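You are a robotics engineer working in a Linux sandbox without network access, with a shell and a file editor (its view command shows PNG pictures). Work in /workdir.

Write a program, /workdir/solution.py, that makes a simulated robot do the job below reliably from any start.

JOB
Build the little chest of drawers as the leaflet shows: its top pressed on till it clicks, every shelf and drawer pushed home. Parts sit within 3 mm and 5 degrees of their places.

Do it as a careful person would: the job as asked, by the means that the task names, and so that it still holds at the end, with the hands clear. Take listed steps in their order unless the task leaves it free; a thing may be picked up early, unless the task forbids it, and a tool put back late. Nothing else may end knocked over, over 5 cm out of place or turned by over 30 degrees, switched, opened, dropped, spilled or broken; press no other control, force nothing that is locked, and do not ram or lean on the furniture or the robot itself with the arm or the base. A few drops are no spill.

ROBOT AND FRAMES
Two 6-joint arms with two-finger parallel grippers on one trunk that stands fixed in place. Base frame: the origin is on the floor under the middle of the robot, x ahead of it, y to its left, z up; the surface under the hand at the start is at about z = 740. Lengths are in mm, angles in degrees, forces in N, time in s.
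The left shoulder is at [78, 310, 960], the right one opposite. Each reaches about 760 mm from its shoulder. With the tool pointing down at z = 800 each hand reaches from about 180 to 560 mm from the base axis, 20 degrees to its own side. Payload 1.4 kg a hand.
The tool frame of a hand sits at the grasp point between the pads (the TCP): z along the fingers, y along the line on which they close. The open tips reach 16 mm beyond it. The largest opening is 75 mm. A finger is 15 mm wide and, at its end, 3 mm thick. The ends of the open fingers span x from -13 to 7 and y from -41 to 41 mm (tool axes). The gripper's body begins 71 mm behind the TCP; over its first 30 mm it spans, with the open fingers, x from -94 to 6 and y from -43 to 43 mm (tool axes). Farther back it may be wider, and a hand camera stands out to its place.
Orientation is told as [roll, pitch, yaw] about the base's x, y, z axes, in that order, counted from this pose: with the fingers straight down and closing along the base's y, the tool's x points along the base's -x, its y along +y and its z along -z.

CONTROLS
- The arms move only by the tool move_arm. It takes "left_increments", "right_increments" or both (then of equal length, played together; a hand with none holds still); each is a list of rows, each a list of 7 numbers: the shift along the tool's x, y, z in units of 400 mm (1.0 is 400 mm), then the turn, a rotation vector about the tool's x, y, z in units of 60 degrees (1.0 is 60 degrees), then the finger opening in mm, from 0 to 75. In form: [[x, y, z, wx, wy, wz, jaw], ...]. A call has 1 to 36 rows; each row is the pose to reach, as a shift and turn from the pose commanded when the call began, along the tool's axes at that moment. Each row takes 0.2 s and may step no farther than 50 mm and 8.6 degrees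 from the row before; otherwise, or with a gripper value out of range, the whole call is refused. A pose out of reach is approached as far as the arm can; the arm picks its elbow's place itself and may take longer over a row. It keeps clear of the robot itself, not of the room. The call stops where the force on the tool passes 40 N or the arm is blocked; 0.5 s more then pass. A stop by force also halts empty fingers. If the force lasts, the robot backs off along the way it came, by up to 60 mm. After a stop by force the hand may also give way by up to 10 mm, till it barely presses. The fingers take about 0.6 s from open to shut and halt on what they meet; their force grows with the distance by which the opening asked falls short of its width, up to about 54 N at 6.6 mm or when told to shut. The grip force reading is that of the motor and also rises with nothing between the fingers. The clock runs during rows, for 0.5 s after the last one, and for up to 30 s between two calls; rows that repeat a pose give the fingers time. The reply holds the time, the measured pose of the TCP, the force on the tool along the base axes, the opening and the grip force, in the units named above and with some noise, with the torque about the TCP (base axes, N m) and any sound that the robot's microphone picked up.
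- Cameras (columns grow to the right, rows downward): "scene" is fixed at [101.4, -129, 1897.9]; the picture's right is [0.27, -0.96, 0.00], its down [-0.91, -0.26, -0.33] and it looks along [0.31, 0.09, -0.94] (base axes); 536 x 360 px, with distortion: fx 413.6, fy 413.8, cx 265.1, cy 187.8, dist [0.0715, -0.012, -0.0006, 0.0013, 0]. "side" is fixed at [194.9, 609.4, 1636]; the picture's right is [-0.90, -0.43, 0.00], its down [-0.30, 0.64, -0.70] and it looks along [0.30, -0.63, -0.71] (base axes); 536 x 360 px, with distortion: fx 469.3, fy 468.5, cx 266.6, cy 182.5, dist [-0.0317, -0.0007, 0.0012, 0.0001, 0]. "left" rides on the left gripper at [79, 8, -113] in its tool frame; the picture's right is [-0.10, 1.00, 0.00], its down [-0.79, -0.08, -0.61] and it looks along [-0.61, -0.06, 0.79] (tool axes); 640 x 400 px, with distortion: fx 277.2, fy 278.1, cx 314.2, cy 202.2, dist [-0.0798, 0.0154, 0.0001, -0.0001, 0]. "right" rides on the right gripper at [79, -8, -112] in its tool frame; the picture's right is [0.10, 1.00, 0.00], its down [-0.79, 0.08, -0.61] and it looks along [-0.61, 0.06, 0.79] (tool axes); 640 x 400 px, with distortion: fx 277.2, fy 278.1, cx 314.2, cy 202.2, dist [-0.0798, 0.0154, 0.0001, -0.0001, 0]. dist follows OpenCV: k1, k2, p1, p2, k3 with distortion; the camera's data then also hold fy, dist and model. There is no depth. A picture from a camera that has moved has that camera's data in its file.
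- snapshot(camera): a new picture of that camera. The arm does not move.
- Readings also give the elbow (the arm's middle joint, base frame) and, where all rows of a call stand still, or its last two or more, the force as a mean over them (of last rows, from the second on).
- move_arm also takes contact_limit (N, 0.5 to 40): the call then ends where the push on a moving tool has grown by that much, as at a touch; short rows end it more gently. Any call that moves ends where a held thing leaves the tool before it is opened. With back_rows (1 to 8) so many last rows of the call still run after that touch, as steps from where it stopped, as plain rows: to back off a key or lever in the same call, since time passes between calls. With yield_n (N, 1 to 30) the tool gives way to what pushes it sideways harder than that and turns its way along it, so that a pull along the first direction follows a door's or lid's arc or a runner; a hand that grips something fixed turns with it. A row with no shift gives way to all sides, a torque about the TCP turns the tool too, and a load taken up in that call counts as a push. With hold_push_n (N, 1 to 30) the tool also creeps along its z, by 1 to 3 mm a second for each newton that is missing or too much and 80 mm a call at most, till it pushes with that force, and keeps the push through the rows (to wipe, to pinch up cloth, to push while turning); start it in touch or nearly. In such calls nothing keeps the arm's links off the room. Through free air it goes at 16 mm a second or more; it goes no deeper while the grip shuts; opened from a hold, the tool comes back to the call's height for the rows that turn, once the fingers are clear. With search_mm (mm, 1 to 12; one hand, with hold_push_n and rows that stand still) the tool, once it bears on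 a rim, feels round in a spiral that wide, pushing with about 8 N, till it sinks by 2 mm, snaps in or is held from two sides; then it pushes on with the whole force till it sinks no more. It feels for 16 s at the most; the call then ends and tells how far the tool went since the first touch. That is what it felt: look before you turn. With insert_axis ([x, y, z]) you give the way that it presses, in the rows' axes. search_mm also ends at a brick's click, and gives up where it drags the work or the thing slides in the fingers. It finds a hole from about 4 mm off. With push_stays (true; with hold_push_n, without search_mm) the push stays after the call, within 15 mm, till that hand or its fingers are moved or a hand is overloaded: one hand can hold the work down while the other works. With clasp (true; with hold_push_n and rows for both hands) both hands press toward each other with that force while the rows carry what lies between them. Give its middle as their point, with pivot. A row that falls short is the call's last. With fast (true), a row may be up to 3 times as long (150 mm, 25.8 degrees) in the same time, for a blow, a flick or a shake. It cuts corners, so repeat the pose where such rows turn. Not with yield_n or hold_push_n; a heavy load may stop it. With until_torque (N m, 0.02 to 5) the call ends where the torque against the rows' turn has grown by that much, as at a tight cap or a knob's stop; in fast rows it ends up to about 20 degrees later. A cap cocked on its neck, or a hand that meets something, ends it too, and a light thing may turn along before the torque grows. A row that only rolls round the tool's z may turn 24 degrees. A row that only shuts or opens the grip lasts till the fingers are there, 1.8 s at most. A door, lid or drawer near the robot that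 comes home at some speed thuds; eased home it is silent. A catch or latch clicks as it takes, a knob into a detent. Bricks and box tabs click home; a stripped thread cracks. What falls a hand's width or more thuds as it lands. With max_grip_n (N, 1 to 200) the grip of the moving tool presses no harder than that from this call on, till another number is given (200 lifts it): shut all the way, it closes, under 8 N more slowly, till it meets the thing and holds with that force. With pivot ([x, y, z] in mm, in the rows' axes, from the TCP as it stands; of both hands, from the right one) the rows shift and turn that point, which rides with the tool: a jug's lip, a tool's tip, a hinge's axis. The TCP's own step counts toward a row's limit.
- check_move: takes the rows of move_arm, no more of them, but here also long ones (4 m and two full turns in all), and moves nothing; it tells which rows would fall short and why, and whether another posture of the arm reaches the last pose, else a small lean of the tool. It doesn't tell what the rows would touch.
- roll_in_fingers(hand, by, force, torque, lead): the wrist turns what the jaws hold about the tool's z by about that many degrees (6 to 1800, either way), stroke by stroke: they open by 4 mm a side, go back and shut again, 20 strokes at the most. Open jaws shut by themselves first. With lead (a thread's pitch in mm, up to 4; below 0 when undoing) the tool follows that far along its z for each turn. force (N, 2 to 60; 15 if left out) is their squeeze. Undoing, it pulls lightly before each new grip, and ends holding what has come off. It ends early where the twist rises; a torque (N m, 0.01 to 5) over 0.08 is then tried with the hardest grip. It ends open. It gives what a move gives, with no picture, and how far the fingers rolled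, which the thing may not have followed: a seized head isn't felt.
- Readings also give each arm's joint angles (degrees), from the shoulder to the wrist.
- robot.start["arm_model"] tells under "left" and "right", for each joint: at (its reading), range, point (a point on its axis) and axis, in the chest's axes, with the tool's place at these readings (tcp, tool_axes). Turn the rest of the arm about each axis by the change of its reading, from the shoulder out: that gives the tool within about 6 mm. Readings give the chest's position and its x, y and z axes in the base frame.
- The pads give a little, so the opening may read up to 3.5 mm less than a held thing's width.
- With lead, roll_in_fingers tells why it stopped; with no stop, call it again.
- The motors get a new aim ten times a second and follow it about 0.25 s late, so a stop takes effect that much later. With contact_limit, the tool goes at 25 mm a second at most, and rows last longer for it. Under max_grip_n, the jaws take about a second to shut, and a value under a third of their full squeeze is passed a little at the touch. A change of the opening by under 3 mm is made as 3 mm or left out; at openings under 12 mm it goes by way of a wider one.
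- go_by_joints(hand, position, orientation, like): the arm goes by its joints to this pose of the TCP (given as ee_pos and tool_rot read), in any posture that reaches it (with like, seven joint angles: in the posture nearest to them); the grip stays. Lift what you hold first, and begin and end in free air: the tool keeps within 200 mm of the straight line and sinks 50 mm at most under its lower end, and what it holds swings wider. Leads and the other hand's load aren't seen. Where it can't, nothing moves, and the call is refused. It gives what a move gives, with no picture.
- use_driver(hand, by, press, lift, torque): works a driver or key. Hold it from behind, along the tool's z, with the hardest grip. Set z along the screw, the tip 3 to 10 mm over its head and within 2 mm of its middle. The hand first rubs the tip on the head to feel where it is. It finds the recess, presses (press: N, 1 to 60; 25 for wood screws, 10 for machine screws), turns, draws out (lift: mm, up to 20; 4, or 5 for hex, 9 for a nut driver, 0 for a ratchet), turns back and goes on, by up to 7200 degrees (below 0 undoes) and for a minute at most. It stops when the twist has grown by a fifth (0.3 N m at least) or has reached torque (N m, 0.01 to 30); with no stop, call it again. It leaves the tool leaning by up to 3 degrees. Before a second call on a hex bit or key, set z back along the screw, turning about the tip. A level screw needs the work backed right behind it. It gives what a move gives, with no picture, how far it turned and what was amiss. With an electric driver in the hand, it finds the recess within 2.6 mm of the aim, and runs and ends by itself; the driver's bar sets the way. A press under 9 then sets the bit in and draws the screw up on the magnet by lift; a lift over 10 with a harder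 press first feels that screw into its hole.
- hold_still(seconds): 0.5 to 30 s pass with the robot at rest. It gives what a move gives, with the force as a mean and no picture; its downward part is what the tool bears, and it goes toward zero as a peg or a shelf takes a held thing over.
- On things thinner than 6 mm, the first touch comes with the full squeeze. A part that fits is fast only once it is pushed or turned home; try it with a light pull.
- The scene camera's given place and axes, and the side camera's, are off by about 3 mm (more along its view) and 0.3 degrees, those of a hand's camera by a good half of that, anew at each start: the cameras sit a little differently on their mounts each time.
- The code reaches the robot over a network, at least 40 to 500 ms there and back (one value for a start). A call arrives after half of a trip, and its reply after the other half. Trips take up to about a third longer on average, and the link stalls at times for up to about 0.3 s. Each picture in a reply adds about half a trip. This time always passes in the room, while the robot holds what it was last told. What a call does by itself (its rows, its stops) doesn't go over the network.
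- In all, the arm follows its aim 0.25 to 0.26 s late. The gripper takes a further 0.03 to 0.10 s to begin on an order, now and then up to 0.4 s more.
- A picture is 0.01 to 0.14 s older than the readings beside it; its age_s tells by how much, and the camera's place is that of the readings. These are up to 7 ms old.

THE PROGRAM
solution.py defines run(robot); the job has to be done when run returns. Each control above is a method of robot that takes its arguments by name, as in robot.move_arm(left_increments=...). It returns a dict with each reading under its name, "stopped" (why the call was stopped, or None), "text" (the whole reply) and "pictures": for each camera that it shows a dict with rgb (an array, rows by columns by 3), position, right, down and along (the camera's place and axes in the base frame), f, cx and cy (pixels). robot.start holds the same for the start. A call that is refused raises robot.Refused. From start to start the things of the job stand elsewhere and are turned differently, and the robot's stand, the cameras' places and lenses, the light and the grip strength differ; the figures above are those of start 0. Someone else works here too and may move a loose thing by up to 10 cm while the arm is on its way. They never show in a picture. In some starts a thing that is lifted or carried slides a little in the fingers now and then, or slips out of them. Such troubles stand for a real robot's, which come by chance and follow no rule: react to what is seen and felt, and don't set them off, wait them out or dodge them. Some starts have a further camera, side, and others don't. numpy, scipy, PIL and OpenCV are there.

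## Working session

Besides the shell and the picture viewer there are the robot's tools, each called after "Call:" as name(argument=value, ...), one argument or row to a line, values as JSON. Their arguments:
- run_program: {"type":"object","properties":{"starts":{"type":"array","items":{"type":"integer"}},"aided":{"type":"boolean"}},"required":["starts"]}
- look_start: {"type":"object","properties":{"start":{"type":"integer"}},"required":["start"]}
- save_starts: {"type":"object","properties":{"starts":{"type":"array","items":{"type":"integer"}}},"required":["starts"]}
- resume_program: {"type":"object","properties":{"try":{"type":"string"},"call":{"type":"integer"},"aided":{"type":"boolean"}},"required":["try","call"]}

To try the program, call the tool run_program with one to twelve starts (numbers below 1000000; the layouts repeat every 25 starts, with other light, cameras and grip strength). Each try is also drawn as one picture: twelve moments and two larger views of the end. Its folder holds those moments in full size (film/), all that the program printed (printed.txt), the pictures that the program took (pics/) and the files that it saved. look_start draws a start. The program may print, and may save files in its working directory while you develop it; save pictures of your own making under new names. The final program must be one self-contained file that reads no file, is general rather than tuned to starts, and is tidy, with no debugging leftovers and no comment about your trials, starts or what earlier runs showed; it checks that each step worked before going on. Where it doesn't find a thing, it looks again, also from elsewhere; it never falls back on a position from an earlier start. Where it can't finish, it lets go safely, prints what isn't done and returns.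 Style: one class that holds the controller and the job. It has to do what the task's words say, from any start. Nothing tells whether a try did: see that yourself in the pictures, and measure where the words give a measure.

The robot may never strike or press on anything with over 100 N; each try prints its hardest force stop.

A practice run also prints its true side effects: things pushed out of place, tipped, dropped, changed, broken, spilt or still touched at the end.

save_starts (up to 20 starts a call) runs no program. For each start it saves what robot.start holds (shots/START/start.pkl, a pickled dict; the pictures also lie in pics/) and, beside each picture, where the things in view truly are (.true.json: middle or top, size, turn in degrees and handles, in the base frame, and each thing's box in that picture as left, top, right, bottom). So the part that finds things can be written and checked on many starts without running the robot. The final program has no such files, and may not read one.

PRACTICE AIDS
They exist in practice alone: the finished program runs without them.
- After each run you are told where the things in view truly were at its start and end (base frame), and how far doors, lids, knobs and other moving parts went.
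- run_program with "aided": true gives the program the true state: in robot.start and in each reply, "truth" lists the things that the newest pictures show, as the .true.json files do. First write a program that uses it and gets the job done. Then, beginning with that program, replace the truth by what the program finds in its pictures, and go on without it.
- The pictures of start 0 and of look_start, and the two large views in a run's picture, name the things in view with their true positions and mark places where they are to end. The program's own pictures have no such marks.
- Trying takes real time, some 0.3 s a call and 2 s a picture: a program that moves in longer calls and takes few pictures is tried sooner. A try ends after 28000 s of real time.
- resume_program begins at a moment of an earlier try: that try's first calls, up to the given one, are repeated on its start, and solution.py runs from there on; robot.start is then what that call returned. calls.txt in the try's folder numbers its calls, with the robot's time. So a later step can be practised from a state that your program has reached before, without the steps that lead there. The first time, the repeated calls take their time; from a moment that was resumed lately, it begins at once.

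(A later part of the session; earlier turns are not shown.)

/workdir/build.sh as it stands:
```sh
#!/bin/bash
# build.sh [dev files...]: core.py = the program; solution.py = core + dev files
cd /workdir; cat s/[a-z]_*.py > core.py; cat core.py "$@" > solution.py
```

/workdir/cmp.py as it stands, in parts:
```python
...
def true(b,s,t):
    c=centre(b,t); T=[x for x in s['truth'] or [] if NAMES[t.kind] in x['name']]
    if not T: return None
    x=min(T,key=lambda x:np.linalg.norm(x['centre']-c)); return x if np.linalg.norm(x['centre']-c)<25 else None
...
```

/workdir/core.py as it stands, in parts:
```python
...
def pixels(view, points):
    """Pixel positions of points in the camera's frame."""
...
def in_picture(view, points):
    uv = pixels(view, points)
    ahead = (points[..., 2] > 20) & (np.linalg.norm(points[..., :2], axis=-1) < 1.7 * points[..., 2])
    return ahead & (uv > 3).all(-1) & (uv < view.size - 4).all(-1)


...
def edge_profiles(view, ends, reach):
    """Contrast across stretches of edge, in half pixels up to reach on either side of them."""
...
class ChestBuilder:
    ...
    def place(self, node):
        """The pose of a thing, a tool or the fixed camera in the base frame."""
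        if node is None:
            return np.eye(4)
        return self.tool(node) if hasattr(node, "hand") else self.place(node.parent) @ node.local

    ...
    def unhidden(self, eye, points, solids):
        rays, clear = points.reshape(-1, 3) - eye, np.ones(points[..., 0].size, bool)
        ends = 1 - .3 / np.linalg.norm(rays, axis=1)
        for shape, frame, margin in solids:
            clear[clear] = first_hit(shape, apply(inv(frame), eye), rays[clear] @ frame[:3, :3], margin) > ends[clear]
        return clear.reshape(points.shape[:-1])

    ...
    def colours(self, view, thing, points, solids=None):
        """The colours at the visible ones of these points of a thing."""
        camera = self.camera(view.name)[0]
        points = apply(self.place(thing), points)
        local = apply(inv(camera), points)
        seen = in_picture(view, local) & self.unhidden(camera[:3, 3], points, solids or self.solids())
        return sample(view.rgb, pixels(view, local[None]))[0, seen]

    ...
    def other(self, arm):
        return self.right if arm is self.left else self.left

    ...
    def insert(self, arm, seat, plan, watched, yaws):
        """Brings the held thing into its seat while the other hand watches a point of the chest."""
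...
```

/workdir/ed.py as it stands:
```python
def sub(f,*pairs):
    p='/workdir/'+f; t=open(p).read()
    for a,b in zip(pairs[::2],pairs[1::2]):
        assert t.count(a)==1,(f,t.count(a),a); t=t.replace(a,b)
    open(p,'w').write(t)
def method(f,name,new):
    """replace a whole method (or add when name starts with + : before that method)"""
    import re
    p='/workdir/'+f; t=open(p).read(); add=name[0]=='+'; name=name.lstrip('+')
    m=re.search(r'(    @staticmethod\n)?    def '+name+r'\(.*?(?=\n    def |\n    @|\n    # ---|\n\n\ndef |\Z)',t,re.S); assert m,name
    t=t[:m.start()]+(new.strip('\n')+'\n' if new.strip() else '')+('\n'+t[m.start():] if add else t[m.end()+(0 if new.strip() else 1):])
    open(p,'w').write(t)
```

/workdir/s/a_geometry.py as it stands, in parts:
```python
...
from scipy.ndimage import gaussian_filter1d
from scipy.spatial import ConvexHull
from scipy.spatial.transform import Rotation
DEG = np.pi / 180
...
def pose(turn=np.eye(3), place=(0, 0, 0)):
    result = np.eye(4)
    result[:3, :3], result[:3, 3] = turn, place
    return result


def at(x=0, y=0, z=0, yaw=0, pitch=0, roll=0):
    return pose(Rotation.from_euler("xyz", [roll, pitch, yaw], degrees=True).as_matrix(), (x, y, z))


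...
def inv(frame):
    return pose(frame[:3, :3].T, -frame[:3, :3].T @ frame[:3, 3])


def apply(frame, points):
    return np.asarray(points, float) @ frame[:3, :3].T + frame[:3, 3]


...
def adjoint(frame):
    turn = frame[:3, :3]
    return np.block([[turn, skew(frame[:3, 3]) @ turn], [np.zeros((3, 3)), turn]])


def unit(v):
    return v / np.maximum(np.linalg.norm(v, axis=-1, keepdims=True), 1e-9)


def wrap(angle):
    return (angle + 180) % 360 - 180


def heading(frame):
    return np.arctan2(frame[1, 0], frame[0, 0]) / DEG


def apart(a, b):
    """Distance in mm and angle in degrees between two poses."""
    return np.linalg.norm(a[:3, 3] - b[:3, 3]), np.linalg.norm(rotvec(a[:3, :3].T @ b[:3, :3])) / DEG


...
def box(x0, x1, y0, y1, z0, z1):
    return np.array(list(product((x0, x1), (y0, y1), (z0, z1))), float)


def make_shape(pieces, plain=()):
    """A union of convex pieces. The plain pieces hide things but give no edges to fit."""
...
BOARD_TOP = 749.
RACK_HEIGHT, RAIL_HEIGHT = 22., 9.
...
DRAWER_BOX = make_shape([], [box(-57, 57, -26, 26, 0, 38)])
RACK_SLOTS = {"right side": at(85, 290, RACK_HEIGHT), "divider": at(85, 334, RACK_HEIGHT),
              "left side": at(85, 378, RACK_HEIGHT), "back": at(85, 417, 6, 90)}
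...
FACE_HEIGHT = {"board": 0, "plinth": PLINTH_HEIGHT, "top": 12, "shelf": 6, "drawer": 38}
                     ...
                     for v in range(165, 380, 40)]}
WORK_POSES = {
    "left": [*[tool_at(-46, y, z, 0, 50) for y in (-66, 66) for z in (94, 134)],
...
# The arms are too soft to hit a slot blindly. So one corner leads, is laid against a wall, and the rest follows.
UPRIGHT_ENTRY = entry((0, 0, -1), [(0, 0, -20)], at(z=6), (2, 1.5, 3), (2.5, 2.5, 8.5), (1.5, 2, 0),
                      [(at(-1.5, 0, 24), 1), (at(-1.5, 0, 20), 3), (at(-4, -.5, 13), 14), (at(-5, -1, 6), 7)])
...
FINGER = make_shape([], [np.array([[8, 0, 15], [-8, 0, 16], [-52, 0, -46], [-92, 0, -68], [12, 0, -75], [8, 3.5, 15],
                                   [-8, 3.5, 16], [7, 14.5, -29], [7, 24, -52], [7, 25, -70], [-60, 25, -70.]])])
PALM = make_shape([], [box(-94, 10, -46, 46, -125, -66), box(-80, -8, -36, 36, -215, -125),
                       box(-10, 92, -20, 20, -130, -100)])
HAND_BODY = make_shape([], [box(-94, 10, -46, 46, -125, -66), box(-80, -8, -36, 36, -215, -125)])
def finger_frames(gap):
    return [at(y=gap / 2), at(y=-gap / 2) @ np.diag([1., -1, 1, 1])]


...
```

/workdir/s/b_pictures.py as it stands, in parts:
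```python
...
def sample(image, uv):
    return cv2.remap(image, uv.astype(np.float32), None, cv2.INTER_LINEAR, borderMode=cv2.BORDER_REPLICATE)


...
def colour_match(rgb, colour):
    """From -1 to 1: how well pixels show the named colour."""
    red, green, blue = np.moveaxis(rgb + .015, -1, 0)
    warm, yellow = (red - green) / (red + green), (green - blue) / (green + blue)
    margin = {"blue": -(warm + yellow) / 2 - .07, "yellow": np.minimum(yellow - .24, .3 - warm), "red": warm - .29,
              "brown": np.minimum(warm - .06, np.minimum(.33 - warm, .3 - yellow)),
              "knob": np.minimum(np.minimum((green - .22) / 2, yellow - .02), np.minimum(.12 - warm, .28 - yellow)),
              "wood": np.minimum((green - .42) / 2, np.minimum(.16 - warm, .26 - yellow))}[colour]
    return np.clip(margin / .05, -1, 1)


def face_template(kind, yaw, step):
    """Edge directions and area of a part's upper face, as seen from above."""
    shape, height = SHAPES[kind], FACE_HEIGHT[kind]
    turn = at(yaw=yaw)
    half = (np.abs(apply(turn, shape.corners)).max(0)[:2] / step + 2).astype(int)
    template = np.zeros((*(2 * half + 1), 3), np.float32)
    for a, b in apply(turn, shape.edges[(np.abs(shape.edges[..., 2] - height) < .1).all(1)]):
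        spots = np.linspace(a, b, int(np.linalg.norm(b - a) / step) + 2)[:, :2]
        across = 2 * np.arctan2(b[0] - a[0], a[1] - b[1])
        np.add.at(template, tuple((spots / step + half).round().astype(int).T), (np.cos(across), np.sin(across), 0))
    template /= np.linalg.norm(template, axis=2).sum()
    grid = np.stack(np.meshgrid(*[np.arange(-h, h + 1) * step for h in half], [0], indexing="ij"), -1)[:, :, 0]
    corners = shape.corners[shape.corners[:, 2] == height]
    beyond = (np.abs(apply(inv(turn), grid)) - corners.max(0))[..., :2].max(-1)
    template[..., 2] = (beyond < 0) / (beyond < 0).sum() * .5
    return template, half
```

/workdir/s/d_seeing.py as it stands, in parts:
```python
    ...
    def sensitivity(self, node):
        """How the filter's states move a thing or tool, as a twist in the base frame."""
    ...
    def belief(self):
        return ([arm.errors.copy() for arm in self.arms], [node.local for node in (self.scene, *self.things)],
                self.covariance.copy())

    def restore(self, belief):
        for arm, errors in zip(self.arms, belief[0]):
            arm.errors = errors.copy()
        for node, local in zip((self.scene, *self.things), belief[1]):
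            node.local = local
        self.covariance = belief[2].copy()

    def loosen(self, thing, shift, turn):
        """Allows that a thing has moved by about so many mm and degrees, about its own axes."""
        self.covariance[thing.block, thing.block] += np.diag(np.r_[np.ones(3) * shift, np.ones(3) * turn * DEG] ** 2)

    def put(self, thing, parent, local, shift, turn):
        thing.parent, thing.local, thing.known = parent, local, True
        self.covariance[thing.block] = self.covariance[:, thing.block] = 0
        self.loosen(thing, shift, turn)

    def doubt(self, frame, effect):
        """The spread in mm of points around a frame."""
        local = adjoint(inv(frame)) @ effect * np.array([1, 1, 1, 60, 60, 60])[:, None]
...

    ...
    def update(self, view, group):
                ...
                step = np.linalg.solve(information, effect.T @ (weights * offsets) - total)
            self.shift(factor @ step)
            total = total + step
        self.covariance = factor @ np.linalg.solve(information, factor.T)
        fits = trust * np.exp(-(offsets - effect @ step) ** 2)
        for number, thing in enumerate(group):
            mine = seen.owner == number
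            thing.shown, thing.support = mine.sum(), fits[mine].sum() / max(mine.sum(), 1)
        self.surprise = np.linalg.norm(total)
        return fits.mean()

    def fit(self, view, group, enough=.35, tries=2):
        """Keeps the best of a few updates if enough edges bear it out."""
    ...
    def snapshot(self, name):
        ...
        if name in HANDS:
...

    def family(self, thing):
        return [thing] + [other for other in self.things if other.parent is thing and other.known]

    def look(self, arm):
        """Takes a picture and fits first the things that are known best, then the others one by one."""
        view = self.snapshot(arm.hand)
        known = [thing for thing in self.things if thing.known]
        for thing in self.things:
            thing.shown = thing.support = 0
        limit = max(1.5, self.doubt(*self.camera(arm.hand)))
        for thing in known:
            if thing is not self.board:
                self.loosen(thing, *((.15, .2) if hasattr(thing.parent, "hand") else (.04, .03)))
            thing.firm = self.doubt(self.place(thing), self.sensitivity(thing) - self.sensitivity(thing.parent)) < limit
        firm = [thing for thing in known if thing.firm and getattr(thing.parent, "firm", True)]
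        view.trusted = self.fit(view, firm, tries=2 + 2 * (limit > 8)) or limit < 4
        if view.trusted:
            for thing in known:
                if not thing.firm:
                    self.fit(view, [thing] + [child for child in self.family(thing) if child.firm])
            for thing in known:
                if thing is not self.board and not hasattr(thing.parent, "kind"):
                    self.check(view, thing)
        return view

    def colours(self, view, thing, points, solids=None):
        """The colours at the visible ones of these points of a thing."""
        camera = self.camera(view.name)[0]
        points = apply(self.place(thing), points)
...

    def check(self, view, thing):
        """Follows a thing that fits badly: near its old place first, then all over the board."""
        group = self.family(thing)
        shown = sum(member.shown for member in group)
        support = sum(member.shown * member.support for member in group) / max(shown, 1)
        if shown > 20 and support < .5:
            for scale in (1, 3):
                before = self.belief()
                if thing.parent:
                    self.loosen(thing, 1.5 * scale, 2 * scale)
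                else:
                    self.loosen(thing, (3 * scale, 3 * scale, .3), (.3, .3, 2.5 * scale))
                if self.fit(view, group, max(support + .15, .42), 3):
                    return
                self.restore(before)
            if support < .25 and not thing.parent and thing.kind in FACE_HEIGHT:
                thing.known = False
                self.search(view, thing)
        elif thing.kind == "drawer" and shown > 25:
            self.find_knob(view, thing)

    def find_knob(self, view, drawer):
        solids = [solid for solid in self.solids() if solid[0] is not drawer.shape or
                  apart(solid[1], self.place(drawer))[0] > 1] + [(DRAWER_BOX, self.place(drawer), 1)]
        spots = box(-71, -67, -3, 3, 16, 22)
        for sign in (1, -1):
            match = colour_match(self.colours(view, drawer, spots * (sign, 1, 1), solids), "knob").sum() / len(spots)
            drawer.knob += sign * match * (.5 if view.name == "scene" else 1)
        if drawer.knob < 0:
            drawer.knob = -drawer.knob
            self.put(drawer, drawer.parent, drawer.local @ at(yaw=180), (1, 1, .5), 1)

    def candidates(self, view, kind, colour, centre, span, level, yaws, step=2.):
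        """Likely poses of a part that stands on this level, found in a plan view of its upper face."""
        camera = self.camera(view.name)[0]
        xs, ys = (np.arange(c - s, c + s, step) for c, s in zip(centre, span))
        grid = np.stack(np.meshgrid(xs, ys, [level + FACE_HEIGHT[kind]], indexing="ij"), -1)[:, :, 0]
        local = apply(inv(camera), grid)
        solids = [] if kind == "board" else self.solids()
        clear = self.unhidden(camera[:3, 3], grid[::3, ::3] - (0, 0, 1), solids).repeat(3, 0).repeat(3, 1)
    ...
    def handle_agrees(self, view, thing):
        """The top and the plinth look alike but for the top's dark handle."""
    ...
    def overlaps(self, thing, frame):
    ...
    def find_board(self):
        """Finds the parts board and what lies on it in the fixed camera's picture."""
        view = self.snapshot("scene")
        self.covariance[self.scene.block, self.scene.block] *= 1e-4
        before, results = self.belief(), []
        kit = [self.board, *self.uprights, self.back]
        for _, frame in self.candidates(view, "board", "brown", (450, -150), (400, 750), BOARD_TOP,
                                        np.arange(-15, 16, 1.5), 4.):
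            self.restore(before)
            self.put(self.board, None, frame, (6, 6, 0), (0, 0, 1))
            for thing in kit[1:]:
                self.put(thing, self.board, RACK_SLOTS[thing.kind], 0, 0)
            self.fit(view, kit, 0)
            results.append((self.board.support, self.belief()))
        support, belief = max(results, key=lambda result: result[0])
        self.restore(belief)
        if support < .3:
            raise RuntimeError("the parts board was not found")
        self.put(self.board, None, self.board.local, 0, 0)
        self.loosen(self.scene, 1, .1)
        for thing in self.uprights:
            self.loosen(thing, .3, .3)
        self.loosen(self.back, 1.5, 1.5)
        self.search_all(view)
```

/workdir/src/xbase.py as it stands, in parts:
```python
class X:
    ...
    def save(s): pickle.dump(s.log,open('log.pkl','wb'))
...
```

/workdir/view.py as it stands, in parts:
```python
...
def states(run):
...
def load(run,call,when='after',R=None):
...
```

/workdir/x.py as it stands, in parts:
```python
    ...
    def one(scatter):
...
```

View /workdir/tmp/a.png

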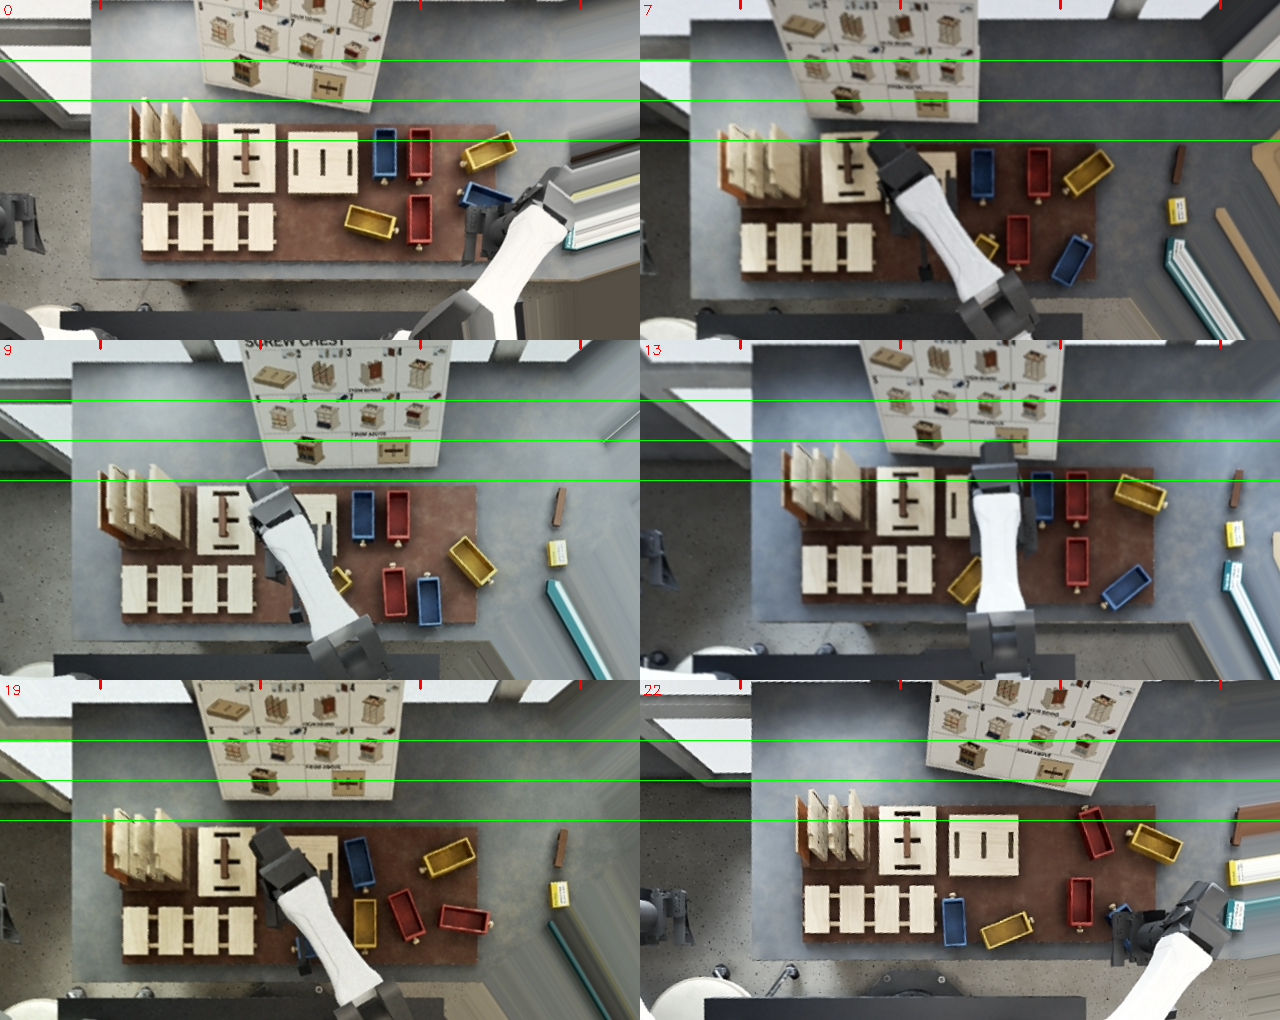

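```bash
cd /workdir && cat > tmp/t_knob.py <<'E'
from cmp import *
KNOB=np.array([(x,8*np.cos(a),19+8*np.sin(a)) for x in (-72.5,-65.5) for a in np.arange(12)*np.pi/6])
def outline(b,view,frame,solids):
    camera=b.camera(view.name)[0]; points=apply(frame,KNOB); local=apply(inv(camera),points)
    if not in_picture(view,local).all(): return None
    uv=pixels(view,local); hull=ConvexHull(uv).vertices
    ring=np.stack([hull,np.roll(hull,-1)],1); ring=ring[b.unhidden(camera[:3,3],points[ring],solids).all(1)]
    if len(ring)<7: return None
    ends=uv[ring]; length=np.linalg.norm(ends[:,1]-ends[:,0],axis=1); size=np.ptp(uv,axis=0).max()
    best=0
    sh=np.array(list(product((-1,-.5,0,.5,1),repeat=2)))*size/12
    c=edge_profiles(view,(ends[None]+sh[:,None,None]).reshape(-1,2,2),1).max(1).reshape(len(sh),-1)
    sc=(c/(c+.05))
    return (sc@length/length.sum()).max(),np.sort(c,1)[:,len(ring)//4].max(),size,len(ring)/len(hull)
rows=[]
for run in sys.argv[1:]:
    R=states(run)
    for s in R:
        if not s['truth'] or not (s['call']<36 or s['call']>560): continue
        b,v,_=load(run,s['call'],'after',R)
        for t in b.drawers:
            if not t.known or t.parent is not None: continue
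            x=true(b,s,t)
            if x is None or t.colour not in x['name']: continue
            err=abs(wrap(x['yaw']+90-heading(t.local)))
            if 10<err<170: continue
            F=b.place(t)@at(yaw=180*(err>90))
            solids=[so for so in b.solids() if so[0] is not t.shape or apart(so[1],b.place(t))[0]>1]+[(DRAWER_BOX,F,0)]
            cam=b.camera(v.name)[0]; steep=-unit(F[:3,3]-cam[:3,3])[2]
            for k in (0,1):
                o=outline(b,v,F@at(yaw=180*k),solids)
                if o: 
                    col=b.colours(v,t,box(-71,-67,-3,3,16,22)*(1-2*(k^int(err>90)),1,1),solids)
                    rows.append((k,*o,steep,s['cam']=='scene',int(run[-1]),s['call'],'byr'.index(t.colour[0]),*(col.mean(0) if len(col) else [0,0,0])))
np.save('tmp/knob.npy',np.array(rows))
E
python tmp/t_knob.py 018_start0 018_start2 018_start7 018_start8 018_start5; cat > tmp/t_knob2.py <<'E'
import numpy as np
np.set_printoptions(precision=2,suppress=True,linewidth=170)
A=np.load('tmp/knob.npy')
for lo,hi in ((0,9),(9,14),(14,22),(22,200)):
  for k in (0,1):
    a=A[(A[:,0]==k)&(A[:,3]>lo)&(A[:,3]<=hi)]
    print(lo,hi,'knob' if k==0 else 'none',len(a),np.percentile(a[:,1],[0,2,10,50,90,98,100]),np.percentile(a[:,2],[0,2,10,50,90,98,100]))
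E
python tmp/t_knob2.py
```

```text
0 9 knob 154 [0.66 0.68 0.72 0.81 0.86 0.87 0.88] [0.08 0.09 0.11 0.19 0.29 0.34 0.37]
0 9 none 71 [0.18 0.31 0.39 0.53 0.64 0.66 0.68] [0.01 0.01 0.01 0.04 0.1  0.12 0.13]
9 14 knob 260 [0.52 0.66 0.73 0.8  0.86 0.87 0.9 ] [0.03 0.07 0.11 0.17 0.3  0.33 0.41]
9 14 none 106 [0.25 0.28 0.32 0.47 0.62 0.65 0.69] [0.01 0.01 0.01 0.02 0.07 0.1  0.15]
14 22 knob 138 [0.64 0.67 0.7  0.82 0.88 0.89 0.9 ] [0.06 0.07 0.09 0.2  0.33 0.37 0.43]
14 22 none 65 [0.21 0.23 0.25 0.36 0.48 0.57 0.58] [0.01 0.01 0.01 0.02 0.03 0.04 0.05]
22 200 knob 53 [0.4  0.6  0.62 0.77 0.89 0.9  0.9 ] [0.02 0.05 0.06 0.12 0.37 0.39 0.41]
22 200 none 44 [0.19 0.19 0.22 0.3  0.37 0.42 0.42] [0.01 0.01 0.01 0.01 0.02 0.03 0.03]
```

```bash
cd /workdir && cat ed.py && cp -r s s_018 && cat > tmp/e1.py <<'E'
import sys; sys.path.insert(0,'/workdir')
from ed import *
G='s/a_geometry.py'
sub(G,'from scipy.spatial import ConvexHull','from scipy.sparse.csgraph import dijkstra\nfrom scipy.spatial import ConvexHull')
sub(G,'''RACK_SLOTS =''','''KNOB = np.array([(x, 8 * np.cos(a), 19 + 8 * np.sin(a)) for x in (-72.5, -65.5) for a in np.arange(12) * np.pi / 6])
# Beside the board the hands keep out of the leaflet behind it and the boxes to its right.
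SURROUNDINGS = make_shape([], [np.vstack([box(205, 600, -300, 380, -9, -9), box(340, 600, -300, 380, 380, 380)]),
                               box(-300, 400, -900, -580, -9, 70)])
RACK_SLOTS =''')
sub(G,'''WORK_POSES = {''','''SPARE_PLACES = [at(u, v, 0, yaw) for v in range(20, -380, -60) for u in (-80, 0, 80) for yaw in range(-180, 180, 45)]
WORK_POSES = {''')
sub(G,'(2, 1.5, 3), (2.5, 2.5, 8.5), (1.5, 2, 0)','(2, 1.5, 3), (2.2, 2.2, 11.8), (1.5, 2, 0)')
sub(G,'''PALM = make_shape''','''FINGER_EDGE = np.vstack([np.linspace((8, 0, 15), (-8, 0, 16), 20), np.linspace((-8, 0, 16), (-20, 0, -1), 20)])
PALM = make_shape''')
P='s/b_pictures.py'
sub(P,'''              "knob": np.minimum(np.minimum((green - .22) / 2, yellow - .02), np.minimum(.12 - warm, .28 - yellow)),
''','')
D='s/d_seeing.py'
method(D,'loosen','''    def loosen(self, thing, shift, turn, axes=np.eye(4)):
        """Allows that a thing has moved by about so many mm and degrees, along axes given in its own frame."""
        spread = adjoint(axes) * np.r_[np.ones(3) * shift, np.ones(3) * turn * DEG]
        self.covariance[thing.block, thing.block] += spread @ spread.T

    def let_move(self, thing, shift, turn):
        """A held thing may slide in the plane of the pads, any other one on its support."""
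        if hasattr(thing.parent, "hand"):
            self.loosen(thing, shift * np.array([1, .1, 1]), turn * np.array([.2, 1, .2]), inv(thing.local))
        else:
            self.loosen(thing, shift * np.array([1, 1, .05]), turn * np.array([.05, .05, 1]),
                        pose(self.place(thing)[:3, :3].T))
''')
method(D,'solids','''    def tracked(self):
        return [thing for thing in self.things if thing.known and getattr(thing.parent, "known", True)]

    def solids(self, without=None):
        """Shape, pose and margin of all that can hide something."""
        found = [(thing.shape, self.place(thing), -.03) for thing in self.tracked() if thing is not without]
        for arm in self.arms:
            tool = self.tool(arm)
            found += [(HAND_BODY, tool, 2), *[(FINGER, tool @ frame, 1.5) for frame in finger_frames(arm.gap)]]
        return found
''')
method(D,'look','''    def look(self, arm):
        """Takes a picture and fits first the things that are known best, then the others one by one."""
        view, known = self.snapshot(arm.hand), self.tracked()
        for thing in self.things:
            thing.shown = thing.support = 0
        limit = max(1.5, self.doubt(*self.camera(arm.hand)))
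        for thing in known:
            if hasattr(thing.parent, "hand"):
                self.let_move(thing, .2, .25)
            elif thing is not self.board:
                self.loosen(thing, .04, .03)
            thing.firm = self.doubt(self.place(thing), self.sensitivity(thing) - self.sensitivity(thing.parent)) < limit
        firm = [thing for thing in known if thing.firm and getattr(thing.parent, "firm", True)]
        view.trusted = self.fit(view, firm, tries=2 + 2 * (limit > 8)) or limit < 4
        if view.trusted:
            for thing in known:
                if not thing.firm:
                    self.fit(view, [thing] + [child for child in self.family(thing) if child.firm and child is not thing])
            for thing in known:
                if thing is not self.board and not hasattr(thing.parent, "kind"):
                    self.check(view, thing)
                if thing.kind == "drawer" and thing.known and not thing.parent and thing.shown > 25:
                    self.find_knob(view, thing)
        return view
''')
method(D,'colours','''    def colours(self, view, thing, points):
        """The colours at the visible ones of these points of a thing."""
        camera = self.camera(view.name)[0]
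        points = apply(self.place(thing), points)
        local = apply(inv(camera), points)
        seen = in_picture(view, local) & self.unhidden(camera[:3, 3], points, self.solids())
        return sample(view.rgb, pixels(view, local[None]))[0, seen]

    def agreement(self, thing):
        """How many stretches of edge the last fit showed of a thing and its parts, and the share that fitted."""
        shown = sum(member.shown for member in self.family(thing))
        return shown, sum(member.shown * member.support for member in self.family(thing)) / max(shown, 1)
''')
method(D,'check','''    def check(self, view, thing):
        """Follows a thing that fits badly: near its old place first, then all over the board."""
        shown, support = self.agreement(thing)
        if shown > 20 and support < .5:
            for scale in (1, 3):
                before = self.belief()
                self.let_move(thing, 3 * scale, 2.5 * scale)
                if self.fit(view, self.family(thing), max(support + .15, .42), 3):
                    return
                self.restore(before)
            if support < .25 and not thing.parent:
                thing.known = False
                self.search(view, thing)
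''')
method(D,'find_knob','''    def find_knob(self, view, drawer):
        """Weighs at which end of a drawer the knob's outline shows, and turns the drawer's frame to suit."""
        camera, frame = self.camera(view.name)[0], self.place(drawer)
        solids = self.solids(drawer) + [(DRAWER_BOX, frame, 0)]
        for sign in (1, -1):
            points = apply(frame, KNOB * (sign, 1, 1))
            local = apply(inv(camera), points)
            if in_picture(view, local).all():
                uv = pixels(view, local)
                hull = ConvexHull(uv).vertices
                ring = np.c_[hull, np.roll(hull, -1)]
                ring = ring[self.unhidden(camera[:3, 3], points[ring], solids).all(1)]
                if len(ring) >= 7:
                    drawer.knob += sign * outline_evidence(view, uv[ring], np.ptp(uv, axis=0).max())
        if drawer.knob < 0:
            self.put(drawer, drawer.parent, drawer.local @ at(yaw=180), (1, 1, .5), 1)
        drawer.knob = min(abs(drawer.knob), 3)
''')
sub(P,'''def face_template(''','''def outline_evidence(view, ends, size):
    """Above zero where the picture has edges all along an outline that is size pixels wide, else below."""
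    shifts = np.array(list(product(np.linspace(-size / 12, size / 12, 5), repeat=2)))
    contrast = edge_profiles(view, (ends + shifts[:, None, None]).reshape(-1, 2, 2), 1).max(1).reshape(len(shifts), -1)
    score = np.average(contrast / (contrast + .05), 1, np.linalg.norm(ends[:, 1] - ends[:, 0], axis=1)).max()
    return np.clip((score - np.clip(.76 - .009 * size, .5, .7)) / .1, -1, 1) * np.clip(size / 15, .5, 2)


def face_template(''')
method(D,'search','''    def guesses(self, view, thing):
        """Poses that a lost thing may have now."""
        if thing is self.plinth and len(self.family(thing)) > 1:
            shifts = sorted(product(range(-100, 101, 25), repeat=2), key=np.linalg.norm)[:57]
            guesses = [(thing.local @ at(*shift), 9) for shift in shifts]
            marked = self.top if self.top.parent is thing else thing
            seat = np.eye(4) if marked is thing else marked.local
            found = self.candidates(view, marked.kind, marked.colour, thing.local[:2, 3], (200, 200),
                                    BOARD_TOP + seat[2, 3], heading(thing.local) + np.arange(-88, 90, 4))
            return [(frame @ inv(seat), 3) for _, frame in found] + guesses
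        if thing.kind not in FACE_HEIGHT:
            return []
        found = self.candidates(view, thing.kind, thing.colour, self.board.local[:2, 3], (260, 540),
                                BOARD_TOP + RAIL_HEIGHT * (thing.kind == "shelf"), np.arange(-90, 90, 4))
        return [(frame, 2.5) for score, frame in found if score > .5 and not self.overlaps(thing, frame)]

    def search(self, view, thing):
        """Looks for a lost thing anywhere around the board."""
        before, results = self.belief(), []
        for frame, spread in self.guesses(view, thing):
            self.put(thing, None, frame, .3, .2)
            self.let_move(thing, spread, min(spread, 6))
            if self.fit(view, self.family(thing), .42) and self.handle_agrees(view, thing):
                shown, support = self.agreement(thing)
                if shown > 15 * min(len(self.family(thing)), 4):
                    results.append((support, self.belief()))
            thing.known = False
            self.restore(before)
        if results:
            self.restore(max(results, key=lambda result: result[0])[1])
            thing.known, thing.knob = True, 0
            self.loosen(thing, 1, 1)
            if thing.kind == "drawer":
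                self.find_knob(view, thing)
        return thing.known
''')
sub(D,"        self.loosen(self.back, 1.5, 1.5)\n","        self.loosen(self.back, (.5, 1.5, .5), (.5, 3, .5))\n")
sub(D,"        self.surprise = np.linalg.norm(total)\n","")
sub(D,'''        return [thing] + [other for other in self.things if other.parent is thing and other.known]''','''        return [thing] + [other for other in self.things if other.parent is thing and other.known]''')
E
python tmp/e1.py && ./build.sh && cat > tmp/t_lost.py <<'E'
from view import *
for run,call in (('018_start5',413),('018_start5',414),('018_start8',861)):
    b,v,s=load(run,call,'before'); b.plinth.known=False
    for t in b.family(b.plinth)[1:]: t.known=t.kind!='shelf'
    t0=time.time(); print(b.search(v,b.plinth),b.plinth.local[:3,3],heading(b.plinth.local),time.time()-t0,[(x['centre'],x['yaw']) for x in s['truth'] if 'plinth' in x['name'] or 'divider' in x['name']][:1])
E
python tmp/t_lost.py
```

```text
def sub(f,*pairs):
    p='/workdir/'+f; t=open(p).read()
    for a,b in zip(pairs[::2],pairs[1::2]):
        assert t.count(a)==1,(f,t.count(a),a); t=t.replace(a,b)
    open(p,'w').write(t)
def method(f,name,new):
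    """replace a whole method (or add when name starts with + : before that method)"""
    import re
    p='/workdir/'+f; t=open(p).read(); add=name[0]=='+'; name=name.lstrip('+')
    m=re.search(r'(    @staticmethod\n)?    def '+name+r'\(.*?(?=\n    def |\n    @|\n    # ---|\n\n\ndef |\Z)',t,re.S); assert m,name
    t=t[:m.start()]+(new.strip('\n')+'\n' if new.strip() else '')+('\n'+t[m.start():] if add else t[m.end()+(0 if new.strip() else 1):])
    open(p,'w').write(t)
True [ 588.35 -124.57  749.19] -49.67226754063984 11.393086433410645 [([596.0, -123.0, 835.0], -136.0)]
True [ 591.4  -124.41  748.84] -45.60252799765726 9.014849662780762 [([596.0, -123.0, 835.0], -136.0)]
False [546.03 -97.96 748.88] -39.31336511703833 9.341011047363281 [([522.0, -41.0, 835.0], -116.0)]
```

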